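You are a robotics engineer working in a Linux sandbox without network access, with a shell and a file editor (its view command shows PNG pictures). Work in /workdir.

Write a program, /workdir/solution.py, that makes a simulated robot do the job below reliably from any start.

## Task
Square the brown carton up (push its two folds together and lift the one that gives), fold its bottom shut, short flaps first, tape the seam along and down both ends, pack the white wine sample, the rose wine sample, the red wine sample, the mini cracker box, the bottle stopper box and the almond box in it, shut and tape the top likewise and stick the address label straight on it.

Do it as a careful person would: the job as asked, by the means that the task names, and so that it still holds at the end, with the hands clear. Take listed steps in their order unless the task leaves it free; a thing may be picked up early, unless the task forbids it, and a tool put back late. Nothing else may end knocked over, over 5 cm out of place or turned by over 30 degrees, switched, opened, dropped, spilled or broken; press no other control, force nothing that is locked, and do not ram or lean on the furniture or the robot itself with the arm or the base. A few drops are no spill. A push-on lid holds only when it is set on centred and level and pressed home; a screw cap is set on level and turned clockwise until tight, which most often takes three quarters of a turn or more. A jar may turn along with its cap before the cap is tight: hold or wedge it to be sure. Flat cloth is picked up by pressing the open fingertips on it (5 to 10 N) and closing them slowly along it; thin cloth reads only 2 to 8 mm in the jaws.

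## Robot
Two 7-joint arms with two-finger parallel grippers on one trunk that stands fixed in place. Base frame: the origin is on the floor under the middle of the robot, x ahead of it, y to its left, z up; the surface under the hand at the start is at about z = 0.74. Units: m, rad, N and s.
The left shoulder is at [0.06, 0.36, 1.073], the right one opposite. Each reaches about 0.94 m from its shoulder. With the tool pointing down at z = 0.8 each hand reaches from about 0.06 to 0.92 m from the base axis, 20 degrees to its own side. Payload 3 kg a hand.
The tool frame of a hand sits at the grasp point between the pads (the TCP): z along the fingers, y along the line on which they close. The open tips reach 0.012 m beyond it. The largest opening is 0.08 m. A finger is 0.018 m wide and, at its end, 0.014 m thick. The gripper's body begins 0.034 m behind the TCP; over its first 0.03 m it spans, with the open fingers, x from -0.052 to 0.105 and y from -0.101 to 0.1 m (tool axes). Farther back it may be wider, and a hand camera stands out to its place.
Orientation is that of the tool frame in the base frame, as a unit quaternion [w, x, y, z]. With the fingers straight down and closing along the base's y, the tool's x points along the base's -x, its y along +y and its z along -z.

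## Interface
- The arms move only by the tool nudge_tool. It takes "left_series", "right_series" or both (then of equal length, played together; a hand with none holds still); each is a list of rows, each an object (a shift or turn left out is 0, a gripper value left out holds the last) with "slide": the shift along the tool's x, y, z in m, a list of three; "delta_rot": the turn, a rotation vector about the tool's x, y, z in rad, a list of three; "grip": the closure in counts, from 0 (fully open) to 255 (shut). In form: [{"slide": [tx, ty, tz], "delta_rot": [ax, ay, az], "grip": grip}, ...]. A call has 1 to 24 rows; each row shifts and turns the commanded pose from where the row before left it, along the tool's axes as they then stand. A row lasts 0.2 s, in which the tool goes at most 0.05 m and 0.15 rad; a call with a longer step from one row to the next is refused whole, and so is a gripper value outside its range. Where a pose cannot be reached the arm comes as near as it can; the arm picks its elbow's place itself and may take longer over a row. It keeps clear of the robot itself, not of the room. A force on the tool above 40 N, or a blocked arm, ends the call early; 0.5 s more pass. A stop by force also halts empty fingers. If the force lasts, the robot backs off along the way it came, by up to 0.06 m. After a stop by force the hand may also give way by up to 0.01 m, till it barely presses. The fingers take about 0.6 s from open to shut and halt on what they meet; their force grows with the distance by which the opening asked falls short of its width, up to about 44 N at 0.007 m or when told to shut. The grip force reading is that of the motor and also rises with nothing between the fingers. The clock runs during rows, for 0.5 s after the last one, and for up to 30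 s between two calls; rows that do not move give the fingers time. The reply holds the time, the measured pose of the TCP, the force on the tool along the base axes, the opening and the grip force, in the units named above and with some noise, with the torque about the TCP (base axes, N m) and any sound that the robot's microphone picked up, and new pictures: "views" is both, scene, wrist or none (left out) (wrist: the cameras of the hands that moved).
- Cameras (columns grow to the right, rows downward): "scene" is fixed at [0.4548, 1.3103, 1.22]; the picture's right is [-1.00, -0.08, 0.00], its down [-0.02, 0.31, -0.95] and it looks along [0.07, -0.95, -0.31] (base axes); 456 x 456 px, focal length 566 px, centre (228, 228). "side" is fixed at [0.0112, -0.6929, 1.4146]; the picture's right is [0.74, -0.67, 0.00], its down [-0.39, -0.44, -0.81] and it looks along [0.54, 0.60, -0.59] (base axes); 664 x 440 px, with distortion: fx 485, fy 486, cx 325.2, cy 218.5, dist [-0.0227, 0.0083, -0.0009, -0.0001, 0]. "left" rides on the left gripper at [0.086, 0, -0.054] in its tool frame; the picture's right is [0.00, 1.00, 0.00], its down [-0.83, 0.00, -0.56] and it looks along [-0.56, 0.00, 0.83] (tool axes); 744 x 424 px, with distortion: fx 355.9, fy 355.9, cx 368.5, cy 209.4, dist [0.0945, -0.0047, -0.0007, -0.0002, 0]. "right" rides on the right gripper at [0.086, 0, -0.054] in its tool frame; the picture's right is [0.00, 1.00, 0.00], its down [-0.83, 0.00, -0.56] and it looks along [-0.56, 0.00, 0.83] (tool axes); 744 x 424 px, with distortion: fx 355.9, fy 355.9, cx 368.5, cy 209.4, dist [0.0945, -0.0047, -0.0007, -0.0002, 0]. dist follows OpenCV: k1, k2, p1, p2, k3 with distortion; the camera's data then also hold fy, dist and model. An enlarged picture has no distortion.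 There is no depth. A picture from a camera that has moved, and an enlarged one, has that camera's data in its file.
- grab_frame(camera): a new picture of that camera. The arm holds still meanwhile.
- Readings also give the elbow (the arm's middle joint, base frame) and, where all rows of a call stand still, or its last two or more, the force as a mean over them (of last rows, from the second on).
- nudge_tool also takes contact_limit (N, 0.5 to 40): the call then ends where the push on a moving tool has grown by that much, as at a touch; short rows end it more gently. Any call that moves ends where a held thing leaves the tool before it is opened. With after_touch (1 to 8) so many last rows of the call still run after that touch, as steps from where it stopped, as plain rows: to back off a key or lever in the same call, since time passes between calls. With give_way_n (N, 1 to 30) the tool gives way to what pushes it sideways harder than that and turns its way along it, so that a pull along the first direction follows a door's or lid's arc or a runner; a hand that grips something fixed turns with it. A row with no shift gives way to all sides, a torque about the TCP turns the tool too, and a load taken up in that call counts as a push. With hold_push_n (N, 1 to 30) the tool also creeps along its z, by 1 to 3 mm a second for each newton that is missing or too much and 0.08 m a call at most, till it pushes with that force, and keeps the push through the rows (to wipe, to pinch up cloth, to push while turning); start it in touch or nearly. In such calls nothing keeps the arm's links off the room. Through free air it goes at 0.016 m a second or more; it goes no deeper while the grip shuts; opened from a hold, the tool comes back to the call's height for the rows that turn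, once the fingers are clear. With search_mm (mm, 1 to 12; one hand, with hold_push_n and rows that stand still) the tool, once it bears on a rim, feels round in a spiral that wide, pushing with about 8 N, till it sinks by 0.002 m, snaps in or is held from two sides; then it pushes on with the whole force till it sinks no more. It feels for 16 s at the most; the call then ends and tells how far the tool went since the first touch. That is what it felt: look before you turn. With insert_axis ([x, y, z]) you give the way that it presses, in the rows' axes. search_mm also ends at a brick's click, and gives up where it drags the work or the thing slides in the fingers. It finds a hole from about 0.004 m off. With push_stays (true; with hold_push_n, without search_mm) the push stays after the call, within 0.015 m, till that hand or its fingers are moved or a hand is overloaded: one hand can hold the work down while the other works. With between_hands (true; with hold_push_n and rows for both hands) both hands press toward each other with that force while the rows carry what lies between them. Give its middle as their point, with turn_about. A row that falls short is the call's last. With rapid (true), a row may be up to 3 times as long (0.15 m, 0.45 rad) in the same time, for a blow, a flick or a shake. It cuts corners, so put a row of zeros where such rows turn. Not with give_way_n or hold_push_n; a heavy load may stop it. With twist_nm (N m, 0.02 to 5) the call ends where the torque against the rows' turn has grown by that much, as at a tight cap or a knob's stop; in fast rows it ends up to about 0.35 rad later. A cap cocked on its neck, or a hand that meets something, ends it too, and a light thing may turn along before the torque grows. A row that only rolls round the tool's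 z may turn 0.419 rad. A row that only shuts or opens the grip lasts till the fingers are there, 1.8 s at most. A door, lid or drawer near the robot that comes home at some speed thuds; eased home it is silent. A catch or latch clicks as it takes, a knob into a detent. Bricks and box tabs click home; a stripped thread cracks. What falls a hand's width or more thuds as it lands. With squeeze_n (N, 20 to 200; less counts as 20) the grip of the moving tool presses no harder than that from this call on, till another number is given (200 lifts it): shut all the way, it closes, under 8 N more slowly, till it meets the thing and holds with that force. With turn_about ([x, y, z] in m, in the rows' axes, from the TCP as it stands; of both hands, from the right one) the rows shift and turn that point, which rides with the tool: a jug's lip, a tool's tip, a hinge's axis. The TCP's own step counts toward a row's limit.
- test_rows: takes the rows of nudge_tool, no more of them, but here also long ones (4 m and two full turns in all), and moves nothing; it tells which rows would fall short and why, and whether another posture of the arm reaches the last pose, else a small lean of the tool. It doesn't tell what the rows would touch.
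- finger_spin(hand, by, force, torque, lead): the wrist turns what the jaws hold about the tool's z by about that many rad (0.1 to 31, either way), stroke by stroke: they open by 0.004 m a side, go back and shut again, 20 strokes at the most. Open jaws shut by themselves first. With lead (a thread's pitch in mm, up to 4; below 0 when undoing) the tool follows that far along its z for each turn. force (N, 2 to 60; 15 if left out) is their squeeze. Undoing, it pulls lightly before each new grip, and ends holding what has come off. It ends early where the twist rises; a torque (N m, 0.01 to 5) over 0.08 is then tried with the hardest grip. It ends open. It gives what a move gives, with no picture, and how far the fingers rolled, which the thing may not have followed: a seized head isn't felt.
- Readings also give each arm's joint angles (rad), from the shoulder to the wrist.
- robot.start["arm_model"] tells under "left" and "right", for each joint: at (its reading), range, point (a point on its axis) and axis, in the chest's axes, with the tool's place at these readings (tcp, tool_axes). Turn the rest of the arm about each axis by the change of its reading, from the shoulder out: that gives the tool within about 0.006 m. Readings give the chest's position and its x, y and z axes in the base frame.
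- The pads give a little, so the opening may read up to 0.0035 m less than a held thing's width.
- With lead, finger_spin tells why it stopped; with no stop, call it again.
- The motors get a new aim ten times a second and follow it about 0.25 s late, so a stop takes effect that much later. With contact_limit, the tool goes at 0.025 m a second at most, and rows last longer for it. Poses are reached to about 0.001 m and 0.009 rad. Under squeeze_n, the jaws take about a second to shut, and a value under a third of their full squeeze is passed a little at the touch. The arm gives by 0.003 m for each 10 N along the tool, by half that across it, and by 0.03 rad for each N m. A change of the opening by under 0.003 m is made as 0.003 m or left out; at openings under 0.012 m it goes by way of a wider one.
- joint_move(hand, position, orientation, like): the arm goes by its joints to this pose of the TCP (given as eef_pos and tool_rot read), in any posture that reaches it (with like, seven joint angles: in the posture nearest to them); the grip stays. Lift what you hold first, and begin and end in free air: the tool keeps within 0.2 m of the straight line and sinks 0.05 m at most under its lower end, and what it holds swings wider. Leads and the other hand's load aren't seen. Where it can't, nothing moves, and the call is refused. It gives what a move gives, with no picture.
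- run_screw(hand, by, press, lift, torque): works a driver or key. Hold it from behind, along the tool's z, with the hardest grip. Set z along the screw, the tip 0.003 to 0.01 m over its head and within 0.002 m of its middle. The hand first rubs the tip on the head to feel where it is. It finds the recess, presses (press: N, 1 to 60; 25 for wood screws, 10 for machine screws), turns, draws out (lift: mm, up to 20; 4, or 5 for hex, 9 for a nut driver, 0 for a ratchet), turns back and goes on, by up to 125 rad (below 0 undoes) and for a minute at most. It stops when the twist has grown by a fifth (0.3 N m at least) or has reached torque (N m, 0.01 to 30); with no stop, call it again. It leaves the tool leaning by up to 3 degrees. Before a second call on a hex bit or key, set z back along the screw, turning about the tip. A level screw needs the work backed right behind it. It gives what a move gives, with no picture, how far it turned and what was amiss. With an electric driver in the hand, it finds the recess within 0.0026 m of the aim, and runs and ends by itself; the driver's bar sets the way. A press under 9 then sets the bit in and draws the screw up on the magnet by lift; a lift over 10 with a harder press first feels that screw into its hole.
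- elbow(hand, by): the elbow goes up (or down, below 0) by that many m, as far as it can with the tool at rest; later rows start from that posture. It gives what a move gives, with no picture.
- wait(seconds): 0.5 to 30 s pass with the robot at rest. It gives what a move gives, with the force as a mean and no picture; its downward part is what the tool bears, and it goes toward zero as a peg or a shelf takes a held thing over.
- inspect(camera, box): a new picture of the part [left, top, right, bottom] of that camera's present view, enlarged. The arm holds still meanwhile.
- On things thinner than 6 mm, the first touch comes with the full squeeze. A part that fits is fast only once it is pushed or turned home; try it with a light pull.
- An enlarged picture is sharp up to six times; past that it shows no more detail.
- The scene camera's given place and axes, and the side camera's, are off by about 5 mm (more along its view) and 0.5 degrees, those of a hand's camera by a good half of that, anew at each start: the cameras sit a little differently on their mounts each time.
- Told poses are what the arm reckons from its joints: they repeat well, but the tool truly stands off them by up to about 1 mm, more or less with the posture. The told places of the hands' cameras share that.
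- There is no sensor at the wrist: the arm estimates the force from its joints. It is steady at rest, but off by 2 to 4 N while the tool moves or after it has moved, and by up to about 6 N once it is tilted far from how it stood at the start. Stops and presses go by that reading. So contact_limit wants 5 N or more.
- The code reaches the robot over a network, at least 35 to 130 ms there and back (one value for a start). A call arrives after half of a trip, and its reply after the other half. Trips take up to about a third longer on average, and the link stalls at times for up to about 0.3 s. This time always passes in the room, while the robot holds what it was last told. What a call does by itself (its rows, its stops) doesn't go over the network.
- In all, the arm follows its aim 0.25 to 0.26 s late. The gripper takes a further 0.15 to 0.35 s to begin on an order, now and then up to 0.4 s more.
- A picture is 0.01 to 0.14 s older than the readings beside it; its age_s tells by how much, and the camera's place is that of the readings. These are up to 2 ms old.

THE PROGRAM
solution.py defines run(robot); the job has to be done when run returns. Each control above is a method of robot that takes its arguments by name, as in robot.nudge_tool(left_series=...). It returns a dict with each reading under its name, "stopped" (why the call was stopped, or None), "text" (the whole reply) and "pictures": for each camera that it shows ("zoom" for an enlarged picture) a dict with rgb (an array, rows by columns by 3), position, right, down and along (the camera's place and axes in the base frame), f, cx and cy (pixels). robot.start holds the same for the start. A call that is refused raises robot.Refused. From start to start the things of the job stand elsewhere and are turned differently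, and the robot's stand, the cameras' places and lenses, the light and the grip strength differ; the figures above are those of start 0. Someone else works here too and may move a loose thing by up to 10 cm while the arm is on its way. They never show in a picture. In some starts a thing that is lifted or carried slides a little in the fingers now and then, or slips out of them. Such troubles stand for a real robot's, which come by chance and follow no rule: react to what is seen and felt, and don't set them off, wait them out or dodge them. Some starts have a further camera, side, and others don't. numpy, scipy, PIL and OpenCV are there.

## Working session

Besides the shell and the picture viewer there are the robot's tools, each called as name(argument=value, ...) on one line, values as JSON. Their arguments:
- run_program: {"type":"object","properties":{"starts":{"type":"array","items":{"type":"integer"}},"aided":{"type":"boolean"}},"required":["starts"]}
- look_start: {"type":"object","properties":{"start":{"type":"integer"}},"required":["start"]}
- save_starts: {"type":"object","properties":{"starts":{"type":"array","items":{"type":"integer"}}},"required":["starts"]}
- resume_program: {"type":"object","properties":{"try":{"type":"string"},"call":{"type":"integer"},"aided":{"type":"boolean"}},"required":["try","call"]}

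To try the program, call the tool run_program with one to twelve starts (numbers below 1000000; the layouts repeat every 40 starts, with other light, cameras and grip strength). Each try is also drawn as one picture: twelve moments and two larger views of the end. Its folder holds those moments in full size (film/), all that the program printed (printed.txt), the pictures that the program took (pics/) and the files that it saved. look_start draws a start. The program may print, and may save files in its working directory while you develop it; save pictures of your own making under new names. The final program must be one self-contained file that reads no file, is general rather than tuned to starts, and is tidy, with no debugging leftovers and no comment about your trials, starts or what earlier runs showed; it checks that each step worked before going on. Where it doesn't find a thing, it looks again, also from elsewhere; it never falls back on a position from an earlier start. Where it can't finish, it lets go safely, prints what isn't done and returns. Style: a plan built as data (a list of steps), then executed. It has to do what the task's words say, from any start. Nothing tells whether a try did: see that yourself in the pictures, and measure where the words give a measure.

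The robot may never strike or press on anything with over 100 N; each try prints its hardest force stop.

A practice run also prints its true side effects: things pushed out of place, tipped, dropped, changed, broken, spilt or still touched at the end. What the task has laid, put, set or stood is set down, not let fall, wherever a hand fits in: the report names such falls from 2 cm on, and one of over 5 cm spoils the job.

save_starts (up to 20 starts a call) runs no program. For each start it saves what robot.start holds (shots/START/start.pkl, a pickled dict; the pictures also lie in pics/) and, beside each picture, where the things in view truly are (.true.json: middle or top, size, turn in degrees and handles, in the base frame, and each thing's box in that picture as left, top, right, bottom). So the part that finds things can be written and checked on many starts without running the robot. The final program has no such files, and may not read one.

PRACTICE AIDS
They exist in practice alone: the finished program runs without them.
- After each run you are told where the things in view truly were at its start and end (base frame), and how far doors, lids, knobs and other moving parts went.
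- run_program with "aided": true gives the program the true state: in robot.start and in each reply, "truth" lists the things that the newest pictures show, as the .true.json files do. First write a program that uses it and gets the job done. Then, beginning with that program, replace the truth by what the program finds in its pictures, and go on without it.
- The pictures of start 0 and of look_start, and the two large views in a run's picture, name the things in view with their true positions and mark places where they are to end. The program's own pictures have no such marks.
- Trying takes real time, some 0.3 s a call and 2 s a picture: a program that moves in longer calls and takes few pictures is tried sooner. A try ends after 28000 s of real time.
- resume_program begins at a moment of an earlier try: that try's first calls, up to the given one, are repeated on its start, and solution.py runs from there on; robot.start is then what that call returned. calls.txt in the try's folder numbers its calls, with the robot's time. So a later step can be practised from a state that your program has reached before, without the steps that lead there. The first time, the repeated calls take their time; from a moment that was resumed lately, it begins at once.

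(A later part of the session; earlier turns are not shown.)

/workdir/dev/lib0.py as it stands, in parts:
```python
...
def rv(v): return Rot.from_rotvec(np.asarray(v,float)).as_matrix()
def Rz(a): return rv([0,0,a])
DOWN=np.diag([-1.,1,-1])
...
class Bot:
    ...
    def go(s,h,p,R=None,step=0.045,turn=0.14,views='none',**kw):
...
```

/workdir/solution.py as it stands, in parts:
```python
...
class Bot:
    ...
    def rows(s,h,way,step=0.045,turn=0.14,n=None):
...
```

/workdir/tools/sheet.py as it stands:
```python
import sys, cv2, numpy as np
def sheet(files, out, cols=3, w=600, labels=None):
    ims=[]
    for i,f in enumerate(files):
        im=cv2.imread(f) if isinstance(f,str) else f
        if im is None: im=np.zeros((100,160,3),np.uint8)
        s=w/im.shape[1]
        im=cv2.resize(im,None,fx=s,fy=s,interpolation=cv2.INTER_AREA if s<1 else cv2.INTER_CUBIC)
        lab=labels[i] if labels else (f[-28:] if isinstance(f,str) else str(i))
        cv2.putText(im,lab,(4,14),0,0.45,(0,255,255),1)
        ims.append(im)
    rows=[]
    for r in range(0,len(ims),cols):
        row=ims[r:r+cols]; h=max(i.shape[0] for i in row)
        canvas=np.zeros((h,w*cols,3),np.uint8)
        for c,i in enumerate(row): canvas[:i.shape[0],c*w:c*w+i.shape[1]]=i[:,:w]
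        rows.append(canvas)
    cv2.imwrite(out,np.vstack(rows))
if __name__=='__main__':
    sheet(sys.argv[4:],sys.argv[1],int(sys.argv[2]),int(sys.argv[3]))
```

View /workdir/view/a.png

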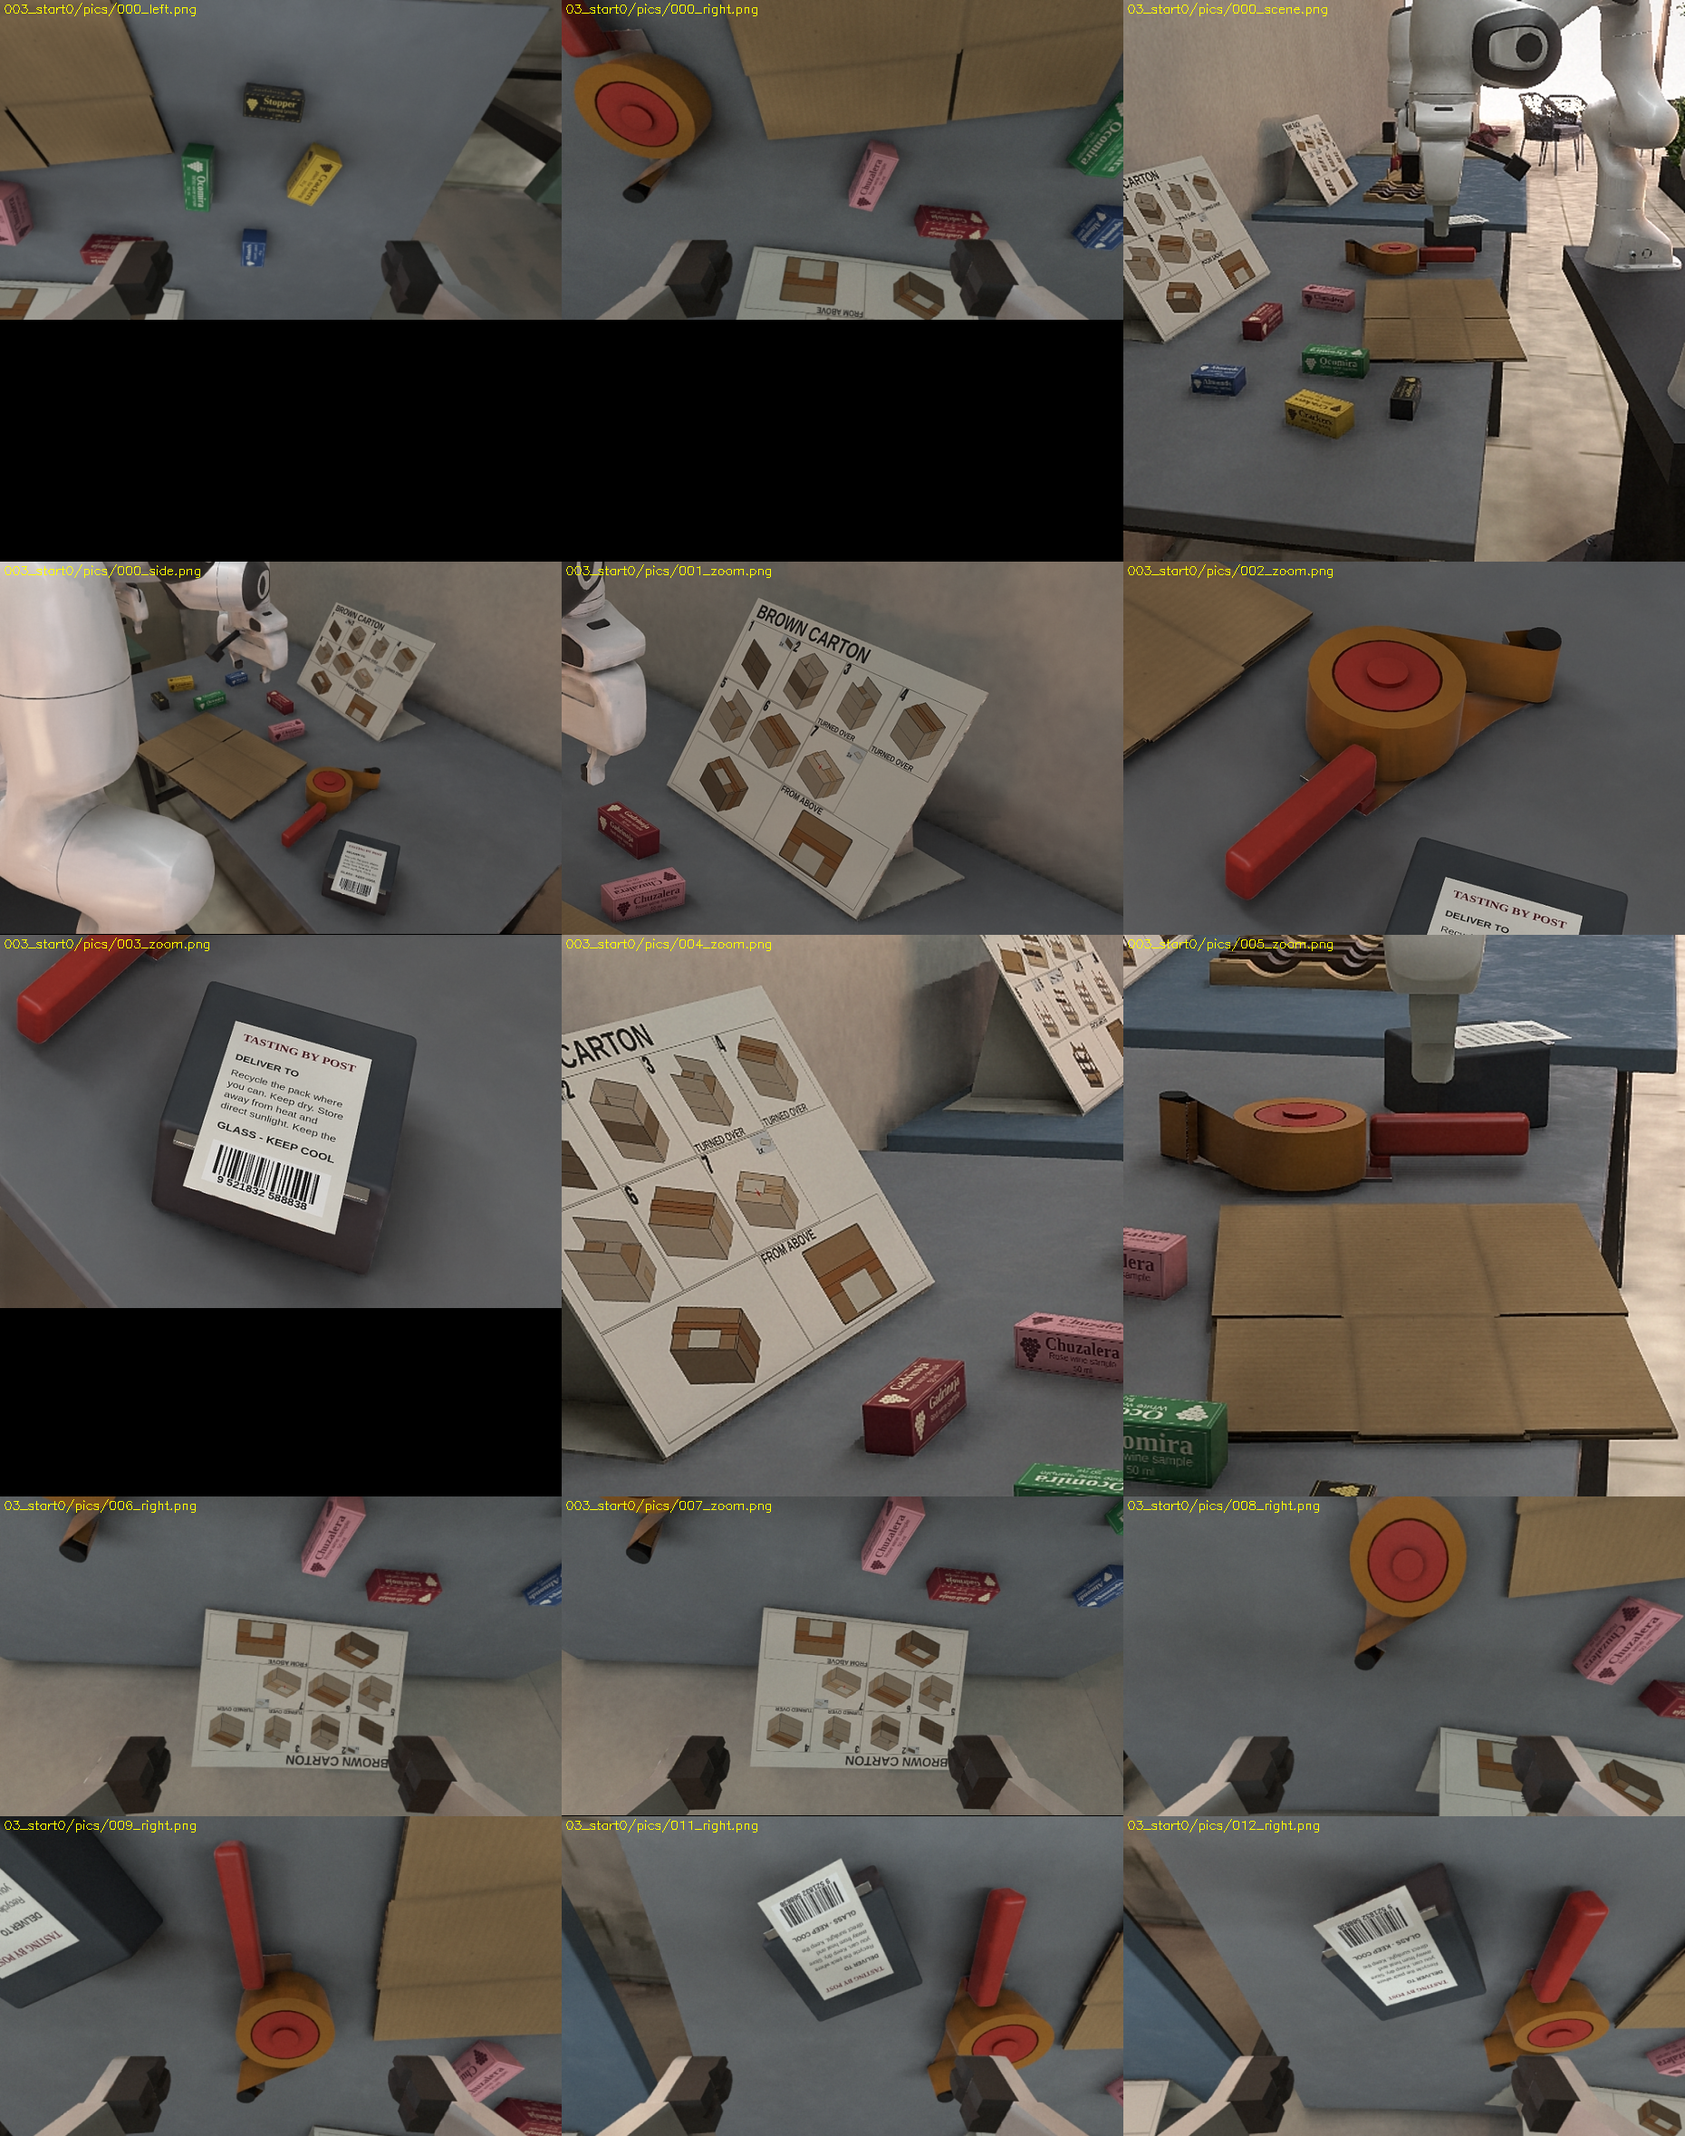

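```bash
cd /workdir; cat > dev/e2.py <<'EOF'
def zoomat(b,cam,P,half):
    r=b.r.grab_frame(camera=cam); c=r['pictures'][cam]
    d=np.asarray(P)-c['position']; z=d@c['along']
    u=c['cx']+c['f']*(d@c['right'])/z; v=c['cy']+c['f']*(d@c['down'])/z; h=half*c['f']/z
    H,W=c['rgb'].shape[:2]
    return b.r.inspect(camera=cam,box=[int(max(0,u-h*1.75)),int(max(0,v-h)),int(min(W,u+h*1.75)),int(min(H,v+h))])
def run(robot):
    b=Bot(robot)
    b.go('right',[0.70,-0.02,1.02],rv([0,-0.5,0])@DOWN,views='wrist')
    robot.inspect(camera='right',box=[190,100,560,260])
    robot.inspect(camera='right',box=[190,240,560,400])
    b.go('right',[0.70,-0.25,0.98],DOWN)
    b.go('right',[0.70,-0.26,0.90],rv([0,0.45,0])@DOWN)
    zoomat(b,'right',[0.66,-0.25,0.77],0.045)
    b.go('right',[0.60,-0.26,1.0],rv([0,0.5,0])@DOWN)
    zoomat(b,'right',[0.56,-0.25,0.77],0.14)
    b.go('right',[0.66,-0.17,0.98],Rz(-1.57)@DOWN)
    b.go('right',[0.66,-0.17,0.87],Rz(-1.57)@DOWN)
    zoomat(b,'right',[0.66,-0.25,0.77],0.045)
    b.go('right',[0.66,-0.17,0.98],Rz(-1.57)@DOWN)
    b.go('right',[0.70,-0.33,0.98],Rz(1.57)@DOWN)
    b.go('right',[0.68,-0.33,0.87],Rz(1.57)@DOWN)
    zoomat(b,'right',[0.66,-0.25,0.77],0.045)
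    print(b.last['text'])
EOF
cat dev/lib0.py dev/e2.py > solution.py
```

```text
(no output)
```

run_program(starts=[0], aided=true)

```text
start 0: the program ran to its end; ended at 25 s after 19 calls; force stops 0; side effects: none; picture: runs/004_start0/film.png
truly, at the start (base frame, m): brown carton middle [0.475, 0.146, 0.742], turned -84.0 degrees; white wine sample middle [0.635, 0.31, 0.758], turned -8.0 degrees; brown carton inside top [0.431, 0.142, 0.828], turned -84.0 degrees; rose wine sample middle [0.698, 0.016, 0.758], turned 163.0 degrees; red wine sample middle [0.795, 0.149, 0.758], turned -98.0 degrees; mini cracker box middle [0.629, 0.478, 0.757], turned -26.0 degrees; bottle stopper box middle [0.515, 0.422, 0.756], turned 83.0 degrees; almond box middle [0.8, 0.382, 0.755], turned 174.0 degrees; address label middle [0.428, -0.456, 0.815], turned -63.0 degrees; brown carton back wall middle [0.492, -0.023, 0.752], turned to 178.0 degrees (shut 90.0, open 0.0); brown carton back top flap middle [0.585, -0.013, 0.752], turned to 0.0 degrees (shut 90.0, open 0.0); brown carton right top flap middle [0.585, -0.049, 0.745], turned to -0.0 degrees (shut 90.0, open 0.0); brown carton right wall middle [0.495, -0.058, 0.745], turned to 2.0 degrees (shut 90.0, open 0.0); brown carton back bottom flap middle [0.399, -0.032, 0.752], turned to 0.0 degrees (shut 90.0, open 0.0); brown carton right bottom flap middle [0.406, -0.066, 0.745], turned to -0.0 degrees (shut 90.0, open 0.0); brown carton front top flap middle [0.569, 0.156, 0.742], turned to 0.0 degrees (shut 90.0, open 0.0)
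truly, at the end (base frame, m): brown carton middle [0.475, 0.146, 0.742], turned -84.0 degrees; white wine sample middle [0.635, 0.31, 0.758], turned -8.0 degrees; brown carton inside top [0.431, 0.142, 0.828], turned -84.0 degrees; rose wine sample middle [0.698, 0.016, 0.758], turned 163.0 degrees; red wine sample middle [0.795, 0.149, 0.758], turned -98.0 degrees; mini cracker box middle [0.629, 0.478, 0.757], turned -26.0 degrees; bottle stopper box middle [0.515, 0.422, 0.756], turned 83.0 degrees; almond box middle [0.8, 0.382, 0.755], turned 174.0 degrees; address label middle [0.428, -0.456, 0.815], turned -63.0 degrees; red tape gun middle [0.553, -0.257, 0.769], turned 6.0 degrees; label feeder middle [0.452, -0.445, 0.777], turned -63.0 degrees; brown carton right top flap middle [0.585, -0.049, 0.745], turned to -0.0 degrees (shut 90.0, open 0.0); brown carton back top flap middle [0.585, -0.013, 0.752], turned to 0.0 degrees (shut 90.0, open 0.0); brown carton right wall middle [0.495, -0.058, 0.745], turned to 2.0 degrees (shut 90.0, open 0.0); brown carton left wall middle [0.472, 0.181, 0.749], turned to 2.0 degrees (shut 90.0, open 0.0); brown carton left top flap middle [0.561, 0.19, 0.749], turned to 0.0 degrees (shut 90.0, open 0.0)
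truly, parts that move: brown carton back wall turns from 90 (shut) to 0 (open) degrees: 178 at the start, 178 to 178 on the way, 178 at the end; brown carton back top flap turns from 90 (shut) to 0 (open) degrees: 0 at the start, 0 to 0 on the way, 0 at the end; brown carton right top flap turns from 90 (shut) to 0 (open) degrees: -0 at the start, -0 to -0 on the way, -0 at the end; brown carton right wall turns from 90 (shut) to 0 (open) degrees: 2 at the start, 2 to 2 on the way, 2 at the end; brown carton back bottom flap turns from 90 (shut) to 0 (open) degrees: 0 at the start, 0 to 0 on the way, 0 at the end; brown carton right bottom flap turns from 90 (shut) to 0 (open) degrees: -0 at the start, -0 to -0 on the way, -0 at the end; brown carton front top flap turns from 90 (shut) to 0 (open) degrees: 0 at the start, 0 to 0 on the way, 0 at the end; brown carton left wall turns from 90 (shut) to 0 (open) degrees: 2 at the start, 2 to 2 on the way, 2 at the end
go right [ 0.7  -0.02  1.02] err [ 0.0001 -0.0003  0.0002] 0.005 None [-2.7, 0.6, 0.2] [0.557, 0.408, -0.052, 1.784, -0.421, 0.553, 0.831]
go right [ 0.7  -0.25  0.98] err [-0.0002  0.001  -0.0006] 0.01 None [0.4, 0.2, 0.6] [0.15, 0.387, 0.023, 1.784, -0.007, 0.962, 0.173]
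go right [ 0.7  -0.26  0.9 ] err [ 0.0003 -0.0008  0.0002] 0.004 None [1.5, 0.3, 0.9] [0.113, 0.787, 0.031, 1.29, 0.038, 1.513, 0.133]
go right [ 0.6  -0.26  1.  ] err [ 0.     -0.0004 -0.0003] 0.005 None [1.4, 0.6, 0.9] [0.115, 0.379, 0.045, 1.696, 0.065, 1.56, 0.145]
go right [ 0.66 -0.17  0.98] err [-0.0003 -0.0003 -0.0003] 0.005 None [0.6, 0.3, 0.0] [0.408, 0.333, -0.112, 1.866, 0.045, 0.942, 1.841]
go right [ 0.66 -0.17  0.87] err [ 0.0003 -0.0007  0.0005] 0.008 None [-0.5, 1.2, 1.4] [0.403, 0.508, -0.103, 1.909, 0.066, 0.731, 1.836]
go right [ 0.66 -0.17  0.98] err [ 0.0001  0.0008 -0.0004] 0.005 None [0.8, 0.7, 0.6] [0.414, 0.337, -0.115, 1.862, 0.051, 0.944, 1.845]
go right [ 0.7  -0.33  0.98] err [-0.0001  0.     -0.0016] 0.008 None [0.1, 1.3, 0.1] [-0.14, 0.379, 0.208, 1.805, -0.096, 0.974, -1.463]
go right [ 0.68 -0.33  0.87] err [ 0.0007 -0.0008  0.001 ] 0.005 None [1.1, 1.9, 0.1] [-0.133, 0.49, 0.187, 1.946, -0.138, 0.716, -1.431]
clock: 24.4
left_eef_pos: [0.4692, 0.4263, 1.0196]
left_tool_rot: [0.0, 0.0, 1.0, 0.0]
left_contact_force: [-1.1, 2.0, -0.2]
left_torque: [-0.38, -0.26, -0.07]
left_grip_width: 0.0799
left_gripper_force: 0.0
left_joint angles: [-0.201, -0.337, 0.04, 2.573, 0.017, 0.908, -0.173]
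left_elbow: [0.034, 0.3511, 1.3978]
right_eef_pos: [0.6807, -0.3308, 0.871]
right_tool_rot: [-0.001, -0.706, 0.708, -0.002]
right_contact_force: [1.1, 1.9, 0.1]
right_torque: [-0.07, 0.15, 0.01]
right_grip_width: 0.0799
right_gripper_force: 0.1
right_joint angles: [-0.133, 0.49, 0.187, 1.946, -0.138, 0.716, -1.431]
right_elbow: [0.2802, -0.374, 1.3141]
right joints allow a turn about the tool's z of: [4.189, -2.618]
chest position: [0.0002, -0.0003, 1.0729]
chest axes: [[1.0, 0.0, -0.0001], [0.0, 1.0, 0.0], [0.0001, 0.0, 1.0]]
```

```bash
cd /workdir; ls runs/004_start0/pics/*zoom.png;  python3 tools/sheet.py view/a.png 2 744 runs/004_start0/pics/*zoom.png
```

```text
runs/004_start0/pics/002_zoom.png
runs/004_start0/pics/003_zoom.png
runs/004_start0/pics/008_zoom.png
runs/004_start0/pics/011_zoom.png
runs/004_start0/pics/016_zoom.png
runs/004_start0/pics/022_zoom.png
```

View /workdir/view/a.png

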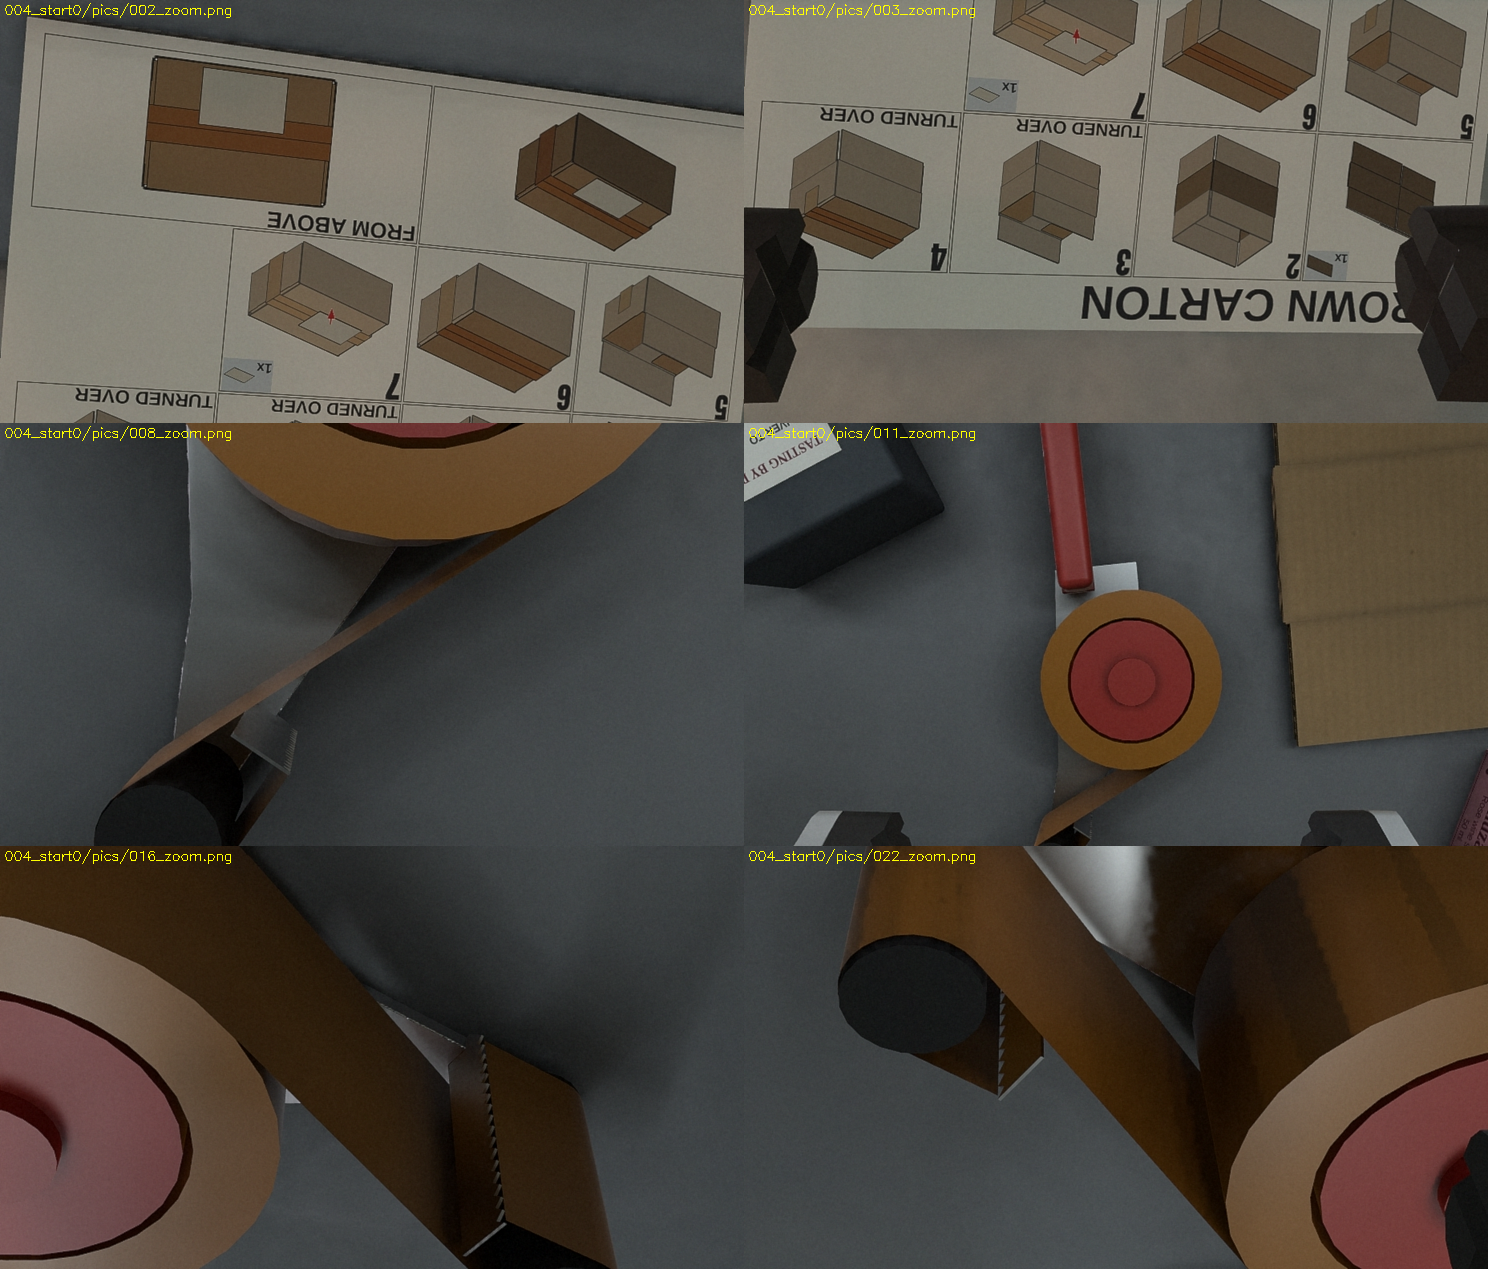

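```bash
cd /workdir
cat > dev/lib1.py <<'EOF'
import numpy as np, cv2, json, math, time
from scipy.spatial.transform import Rotation as Rot
np.set_printoptions(precision=4,suppress=True,linewidth=200)
def q2R(q): return Rot.from_quat([q[1],q[2],q[3],q[0]]).as_matrix()
def R2q(R):
    q=Rot.from_matrix(R).as_quat(); return [float(q[3]),float(q[0]),float(q[1]),float(q[2])]
def rv(v): return Rot.from_rotvec(np.asarray(v,float)).as_matrix()
def logR(R): return Rot.from_matrix(R).as_rotvec()
def Rz(a): return rv([0,0,a])
DOWN=np.diag([-1.,1,-1]); Z=np.array([0,0,1.]); D=math.radians
def V(*a): return np.array(a,float)
def unit(v): v=np.asarray(v,float); return v/np.linalg.norm(v)
def frame(z,x):
    z=unit(z); x=np.asarray(x,float); x=unit(x-z*(x@z)); return np.column_stack([x,np.cross(z,x),z])
class Bot:
    def __init__(s,robot):
        s.r=robot; s.last=robot.start; s.T={}
        s.cmd={h:s.pose(h) for h in ('left','right')}; s.note(robot.start); s.quiet=False
    def note(s,r):
        tr=r.get('truth')
        if tr:
            for t in (tr['things'] if isinstance(tr,dict) else tr): s.T[t['name']]=t
    def pose(s,h): return np.array(s.last[h+'_eef_pos']),q2R(s.last[h+'_tool_rot'])
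    def force(s,h): return np.array(s.last[h+'_contact_force'])
    def path(s,left=None,right=None,step=0.045,turn=0.14,views='none',grips={},**kw):
        ways={h:w for h,w in (('left',left),('right',right)) if w is not None}
        cur={h:s.cmd[h] for h in ways}; seq={h:[] for h in ways}
        for i in range(len(next(iter(ways.values())))):
            k=1
            for h in ways:
                p,R=cur[h]; p1,R1=ways[h][i]
                k=max(k,int(math.ceil(max(np.linalg.norm(p1-p)/step,np.linalg.norm(logR(R.T@R1))/turn)-1e-6)))
            for h in ways:
                p,R=cur[h]; p1,R1=ways[h][i]; w=logR(R.T@R1)
                for j in range(1,k+1): seq[h].append((p+(np.asarray(p1)-p)*j/k,R@rv(w*j/k)))
                cur[h]=(np.asarray(p1,float),R1)
        n=len(next(iter(seq.values())))
        for a in range(0,n,24):
            args={}
            for h in ways:
                p,R=s.cmd[h]; rows=[]
                for p1,R1 in seq[h][a:a+24]:
                    rows.append({'slide':(R.T@(p1-p)).tolist(),'delta_rot':logR(R.T@R1).tolist()}); p,R=p1,R1
                if h in grips and a==0: rows[0]['grip']=grips[h]
                args[h+'_series']=rows; s.cmd[h]=(p,R)
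            s.last=s.r.nudge_tool(**args,views=views if a+24>=n else 'none',**kw); s.note(s.last)
            if s.last['stopped']: break
        for h in ways:
            pp,RR=s.pose(h); p,R=s.cmd[h]; e=np.linalg.norm(logR(RR.T@R))
            if not s.quiet or s.last['stopped']: print(' %.1f'%s.last['clock'],h[0],pp,'err',np.round((pp-p)*1000,1),'%.3f'%e,'F',s.last[h+'_contact_force'],'w',s.last[h+'_grip_width'],s.last['stopped'] or '')
            if s.last['stopped'] or 'hold_push_n' in kw or np.linalg.norm(pp-p)>0.015 or e>0.08: s.cmd[h]=(pp,RR)
        return s.last
    def go(s,h,p,R=None,**kw):
        return s.path(**{h:[(np.asarray(p,float),s.cmd[h][1] if R is None else R)]},**kw)
    def by(s,h,d,**kw): return s.go(h,s.cmd[h][0]+np.asarray(d),**kw)
    def grip(s,left=None,right=None,**kw):
        s.last=s.r.nudge_tool(**{h+'_series':[{'grip':g}] for h,g in (('left',left),('right',right)) if g is not None},**kw); s.note(s.last); return s.last
    def jm(s,h,p,R,like=None):
        s.last=s.r.joint_move(hand=h,position=list(map(float,p)),orientation=R2q(R),**({'like':list(like)} if like is not None else {}))
        s.cmd[h]=(np.asarray(p,float),R); print(' jm',h,s.pose(h)[0]-p,s.last[h+'_joint angles'],s.last['stopped'] or '')
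    def look(s,cam='scene',show=True):
        r=s.r.grab_frame(camera=cam); s.T0=dict(s.T); s.T={}; s.note(r); new=s.T; s.T={**s.T0,**new}
        if show:
            c=new.get('brown carton',{})
            print('  LOOK',cam,c.get('centre'),c.get('yaw'),c.get('tilt'),{''.join(w[0] for w in n.split()[2:]):t['now'] for n,t in new.items() if 'now' in t})
        return r
    def zoomat(b,cam,P,half,c=None):
        if c is None: c=b.r.grab_frame(camera=cam)['pictures'][cam]
        d=np.asarray(P)-c['position']; z=d@c['along']
        u=c['cx']+c['f']*(d@c['right'])/z; v=c['cy']+c['f']*(d@c['down'])/z; h=half*c['f']/z
        H,W=c['rgb'].shape[:2]
        r=b.r.inspect(camera=cam,box=[int(max(0,u-h*W/H)),int(max(0,v-h)),int(min(W,u+h*W/H)),int(min(H,v+h))]); b.note(r); return r
EOF
cat > dev/e3.py <<'EOF'
def run(robot):
    b=Bot(robot); print(type(robot.start['truth']))
    c=b.T['brown carton']; a=D(c['yaw']); X=V(math.cos(a),math.sin(a),0); Y=np.cross(Z,X); C=V(*c['centre'][:2],0.74)
    b.grip(255,255)
    FL=C-0.12*X; FR=C+0.29*X; PV=C+0.12*X+0.003*Z
    # left: tilted 35 deg, camera toward the carton ; right: nearly vertical
    RL=frame(-Z*math.cos(D(35))+X*math.sin(D(35)),X)
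    RR=frame(-Z*math.cos(D(10))-X*math.sin(D(10)),-X)
    b.path(left=[(FL-0.03*X+0.15*Z,RL)],right=[(FR+0.025*X+0.15*Z,RR)])
    b.path(left=[(FL-0.03*X+0.03*Z,RL)],right=[(FR+0.025*X+0.03*Z,RR)])
    b.by('right',-0.03*Z,contact_limit=5); print(b.last['text'])
    b.by('right',-0.003*Z)
    b.by('right',0*Z)
    b.by('right',0*Z)
    b.by('right',0.005*Z)
    b.by('left',-0.03*Z,contact_limit=5)
    b.by('left',0.002*Z)
    b.look('scene')
    b.go('left',V(*(FL-0.014*X)[:2],b.cmd['left'][0][2]))
    b.by('right',-0.04*X,contact_limit=8)
    b.look('right');b.look('left')
    p0=b.cmd['right'][0]; off=p0-(PV+0.17*(X*math.cos(D(2))+Z*math.sin(D(2)))); print('off',off@X,off@Z)
    def arc(t): return (PV+0.17*(X*math.cos(D(t))+Z*math.sin(D(t)))+off-0.002*X-Z*0.02*min(1,(t/60)**2),RR)
    for lo,hi in ((2,10),(10,30),(30,60),(60,90)):
        b.path(right=[arc(t) for t in np.linspace(lo,hi,9)[1:]]); print(b.force('left'))
        b.look('side')
    b.by('right',0.03*X); b.look('side')
    b.by('right',0.05*X); b.look('side')
    robot.wait(seconds=5); b.look('side')
EOF
cat dev/lib1.py dev/e3.py > solution.py
```

```text
(no output)
```

run_program(starts=[0], aided=true)

```text
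start 0: the program ran to its end; ended at 35 s after 29 calls; force stops 1, the hardest at 55 N; side effects: parcel left is still touched; picture: runs/005_start0/film.png
truly, at the start (base frame, m): brown carton middle [0.475, 0.146, 0.742], turned -84.0 degrees; white wine sample middle [0.635, 0.31, 0.758], turned -8.0 degrees; brown carton inside top [0.431, 0.142, 0.828], turned -84.0 degrees; rose wine sample middle [0.698, 0.016, 0.758], turned 163.0 degrees; red wine sample middle [0.795, 0.149, 0.758], turned -98.0 degrees; mini cracker box middle [0.629, 0.478, 0.757], turned -26.0 degrees; bottle stopper box middle [0.515, 0.422, 0.756], turned 83.0 degrees; almond box middle [0.8, 0.382, 0.755], turned 174.0 degrees; address label middle [0.428, -0.456, 0.815], turned -63.0 degrees; brown carton back wall middle [0.492, -0.023, 0.752], turned to 178.0 degrees (shut 90.0, open 0.0); brown carton back top flap middle [0.585, -0.013, 0.752], turned to 0.0 degrees (shut 90.0, open 0.0); brown carton right top flap middle [0.585, -0.049, 0.745], turned to -0.0 degrees (shut 90.0, open 0.0); brown carton right wall middle [0.495, -0.058, 0.745], turned to 2.0 degrees (shut 90.0, open 0.0); brown carton back bottom flap middle [0.399, -0.032, 0.752], turned to 0.0 degrees (shut 90.0, open 0.0); brown carton right bottom flap middle [0.406, -0.066, 0.745], turned to -0.0 degrees (shut 90.0, open 0.0); brown carton front top flap middle [0.569, 0.156, 0.742], turned to 0.0 degrees (shut 90.0, open 0.0)
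truly, at the end (base frame, m): brown carton middle [0.474, 0.158, 0.742], turned -84.0 degrees; white wine sample middle [0.635, 0.31, 0.758], turned -8.0 degrees; brown carton inside top [0.43, 0.154, 0.828], turned -84.0 degrees; rose wine sample middle [0.698, 0.016, 0.758], turned 163.0 degrees; red wine sample middle [0.795, 0.149, 0.758], turned -98.0 degrees; mini cracker box middle [0.629, 0.478, 0.757], turned -26.0 degrees; bottle stopper box middle [0.515, 0.422, 0.756], turned 83.0 degrees; almond box middle [0.8, 0.382, 0.755], turned 174.0 degrees; address label middle [0.428, -0.456, 0.815], turned -63.0 degrees; brown carton left wall middle [0.471, 0.193, 0.749], turned to 2.0 degrees (shut 90.0, open 0.0); brown carton left top flap middle [0.56, 0.202, 0.749], turned to 0.0 degrees (shut 90.0, open 0.0); brown carton left bottom flap middle [0.381, 0.184, 0.749], turned to 0.0 degrees (shut 90.0, open 0.0); brown carton back wall middle [0.492, -0.011, 0.752], turned to 178.0 degrees (shut 90.0, open 0.0); brown carton right wall middle [0.495, -0.046, 0.745], turned to 2.0 degrees (shut 90.0, open 0.0); brown carton front top flap middle [0.568, 0.168, 0.742], turned to 0.0 degrees (shut 90.0, open 0.0); brown carton front bottom flap middle [0.381, 0.149, 0.742], turned to 0.0 degrees (shut 90.0, open 0.0)
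truly, parts that move: brown carton back wall turns from 90 (shut) to 0 (open) degrees: 178 at the start, 178 to 178 on the way, 178 at the end; brown carton back top flap turns from 90 (shut) to 0 (open) degrees: 0 at the start, 0 to 0 on the way, 0 at the end; brown carton right top flap turns from 90 (shut) to 0 (open) degrees: -0 at the start, -0 to -0 on the way, -0 at the end; brown carton right wall turns from 90 (shut) to 0 (open) degrees: 2 at the start, 2 to 2 on the way, 2 at the end; brown carton back bottom flap turns from 90 (shut) to 0 (open) degrees: 0 at the start, 0 to 0 on the way, 0 at the end; brown carton right bottom flap turns from 90 (shut) to 0 (open) degrees: -0 at the start, -0 to -0 on the way, -0 at the end; brown carton front top flap turns from 90 (shut) to 0 (open) degrees: 0 at the start, 0 to 0 on the way, 0 at the end; brown carton left wall turns from 90 (shut) to 0 (open) degrees: 2 at the start, 2 to 2 on the way, 2 at the end
4582 0.295  0.7554] err [-1.1 -0.2 15.4] 0.003 F [1.3, 3.0, -1.9] w 0.0058 stopped in row 1 (left hand): the force on the tool passed its limit at 55 N (the readings are from after the stop); the commanded pose is now the measured one
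 13.6 l [0.458  0.2949 0.7571] err [-0.2 -0.1 -0.3] 0.000 F [-0.1, 2.1, -3.7] w 0.0 
  LOOK scene [0.475, 0.146, 0.742] -84.0 0 {'rw': 2.0, 'lw': 2.0, 'rtf': -0.0, 'rbf': -0.0, 'lbf': 0.0, 'bw': 178.0}
 14.8 l [0.4612 0.2791 0.7569] err [ 0.2 -0.2 -0.5] 0.003 F [0.9, 4.4, -3.0] w 0.0 
 16.9 r [ 0.5049 -0.1414  0.7553] err [  1.5 -14.2  -0.4] 0.007 F [0.8, 1.4, 0.3] w 0.0 stopped in row 1 (right hand): the force on the tool changed by as much as was asked; the commanded pose now lies on the row's line, as far along as the tool got
  LOOK right [0.474, 0.158, 0.742] -84.0 0 {'lw': 2.0, 'rw': 2.0, 'ltf': 0.0, 'lbf': 0.0, 'bw': 178.0, 'rtf': -0.0}
  LOOK left [0.474, 0.158, 0.742] -84.0 0 {'lw': 2.0, 'rw': 2.0, 'ltf': 0.0, 'lbf': 0.0, 'bw': 178.0, 'rtf': -0.0}
off -0.0009454468127017049 0.006367085560574859
 19.4 r [ 0.5042 -0.1369  0.7791] err [-0.2  0.   0.8] 0.006 F [0.6, 1.3, -0.8] w 0.0 
[-0.1  2.4  1.1]
  LOOK side [0.474, 0.159, 0.742] -84.0 0 {'lw': 2.0, 'rw': 2.0, 'ltf': 0.0, 'lbf': 0.0, 'bw': 178.0, 'rbf': -0.0}
 21.9 r [ 0.5021 -0.1172  0.8299] err [-0.2 -0.3  0.5] 0.007 F [0.5, 0.0, 0.1] w 0.0 
[0.8 1.8 0.3]
  LOOK side [0.474, 0.159, 0.742] -84.0 0 {'lw': 2.0, 'rw': 2.0, 'ltf': 0.0, 'lbf': 0.0, 'bw': 178.0, 'rbf': -0.0, 'rtf': -0.0}
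 24.3 r [ 0.4953 -0.0557  0.8774] err [-0.5 -0.7  0.8] 0.004 F [0.2, 1.2, -0.3] w 0.0 
[1.  1.5 0.8]
  LOOK side [0.474, 0.159, 0.742] -84.0 0 {'lw': 2.0, 'ltf': 0.0, 'lbf': 0.0, 'rw': 2.0, 'bw': 178.0, 'ftf': 0.0, 'fbf': 0.0}
 26.7 r [0.4856 0.0283 0.9011] err [-1.3 -1.3  1.7] 0.005 F [0.9, -0.1, -0.7] w 0.0 
[0.6 1.3 1.2]
  LOOK side [0.474, 0.159, 0.742] -84.0 0 {'lw': 2.0, 'ltf': 0.0, 'lbf': 0.0, 'bw': 178.0, 'ftf': 0.0, 'fbf': 0.0, 'rw': 2.0}
 27.7 r [ 0.4889 -0.0006  0.9005] err [-1.2 -0.3  1.1] 0.006 F [0.1, 1.4, -0.3] w 0.0 
  LOOK side [0.474, 0.159, 0.742] -84.0 0 {'lw': 2.0, 'ltf': 0.0, 'lbf': 0.0, 'bw': 178.0, 'ftf': 0.0, 'fbf': 0.0, 'rw': 2.0}
 28.9 r [ 0.4947 -0.051   0.9006] err [-0.6 -1.   1.2] 0.006 F [1.7, 1.7, 0.4] w 0.0 
  LOOK side [0.474, 0.158, 0.742] -84.0 0 {'lw': 2.0, 'ltf': 0.0, 'lbf': 0.0, 'bw': 178.0, 'rw': 2.0, 'ftf': 0.0, 'fbf': 0.0}
  LOOK side [0.474, 0.158, 0.742] -84.0 0 {'lw': 2.0, 'ltf': 0.0, 'lbf': 0.0, 'bw': 178.0, 'rw': 2.0, 'ftf': 0.0, 'fbf': 0.0}
```

```bash
cd /workdir; grep -v -E "^(left_|right_|chest|clock)" runs/005_start0/printed.txt | head -20; ls runs/005_start0/pics/*.png;  python3 tools/sheet.py view/a.png 3 560 runs/005_start0/pics/00[1-9]*{scene,left,right}.png runs/005_start0/pics/01*{scene,left,right}.png
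```

```text
<class 'list'>
 5.0 l [0.4591 0.2952 0.8892] err [-0.2  0.  -0.8] 0.003 F [0.3, 0.8, -3.0] w 0.0 
 5.0 r [ 0.5083 -0.1677  0.8898] err [ 0.4 -0.4 -0.2] 0.003 F [0.2, 0.3, 0.5] w 0.0 
 6.2 l [0.459  0.295  0.7699] err [-0.3 -0.2 -0.1] 0.005 F [0.5, 1.8, -3.6] w 0.0 
 6.2 r [ 0.5081 -0.1675  0.7702] err [ 0.2 -0.2  0.2] 0.002 F [0.6, 1.1, 0.9] w 0.0 
 7.9 r [ 0.5076 -0.167   0.7537] err [-0.3  0.3 13.7] 0.003 F [1.3, 0.8, 0.2] w 0.0 stopped in row 1 (right hand): the force on the tool changed by as much as was asked; the commanded pose now lies on the row's line, as far along as the tool got
right joints allow a turn about the tool's z of: [1.047, -6.283]
stopped in row 1 (right hand): the force on the tool changed by as much as was asked; the commanded pose now lies on the row's line, as far along as the tool got
 8.8 r [ 0.5077 -0.167   0.7537] err [0.1 0.  3. ] 0.002 F [-0.9, 0.6, 7.3] w 0.0 
 9.6 r [ 0.5077 -0.167   0.7537] err [0.1 0.  3. ] 0.002 F [-0.9, 0.5, 7.1] w 0.0 
 10.4 r [ 0.5077 -0.167   0.7537] err [0.1 0.  3. ] 0.002 F [-0.9, 0.6, 7.1] w 0.0 
 11.3 r [ 0.5078 -0.1672  0.7557] err [ 0.2 -0.2  0. ] 0.000 F [1.5, 0.8, -0.6] w 0.0 
 12.7 l [0.4582 0.295  0.7554] err [-1.1 -0.2 15.4] 0.003 F [1.3, 3.0, -1.9] w 0.0058 stopped in row 1 (left hand): the force on the tool passed its limit at 55 N (the readings are from after the stop); the commanded pose is now the measured one
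 13.6 l [0.458  0.2949 0.7571] err [-0.2 -0.1 -0.3] 0.000 F [-0.1, 2.1, -3.7] w 0.0 
  LOOK scene [0.475, 0.146, 0.742] -84.0 0 {'rw': 2.0, 'lw': 2.0, 'rtf': -0.0, 'rbf': -0.0, 'lbf': 0.0, 'bw': 178.0}
 14.8 l [0.4612 0.2791 0.7569] err [ 0.2 -0.2 -0.5] 0.003 F [0.9, 4.4, -3.0] w 0.0 
 16.9 r [ 0.5049 -0.1414  0.7553] err [  1.5 -14.2  -0.4] 0.007 F [0.8, 1.4, 0.3] w 0.0 stopped in row 1 (right hand): the force on the tool changed by as much as was asked; the commanded pose now lies on the row's line, as far along as the tool got
  LOOK right [0.474, 0.158, 0.742] -84.0 0 {'lw': 2.0, 'rw': 2.0, 'ltf': 0.0, 'lbf': 0.0, 'bw': 178.0, 'rtf': -0.0}
  LOOK left [0.474, 0.158, 0.742] -84.0 0 {'lw': 2.0, 'rw': 2.0, 'ltf': 0.0, 'lbf': 0.0, 'bw': 178.0, 'rtf': -0.0}
off -0.0009454468127017049 0.006367085560574859
runs/005_start0/pics/000_left.png
runs/005_start0/pics/000_right.png
runs/005_start0/pics/000_scene.png
runs/005_start0/pics/000_side.png
runs/005_start0/pics/013_scene.png
runs/005_start0/pics/016_right.png
runs/005_start0/pics/017_left.png
runs/005_start0/pics/020_side.png
runs/005_start0/pics/022_side.png
runs/005_start0/pics/024_side.png
runs/005_start0/pics/027_side.png
runs/005_start0/pics/029_side.png
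runs/005_start0/pics/031_side.png
runs/005_start0/pics/034_side.png[ WARN:0@0.007] global loadsave.cpp:275 findDecoder imread_('runs/005_start0/pics/00[1-9]*scene.png'): can't open/read file: check file path/integrity
[ WARN:0@0.015] global loadsave.cpp:275 findDecoder imread_('runs/005_start0/pics/00[1-9]*left.png'): can't open/read file: check file path/integrity
[ WARN:0@0.015] global loadsave.cpp:275 findDecoder imread_('runs/005_start0/pics/00[1-9]*right.png'): can't open/read file: check file path/integrity
```

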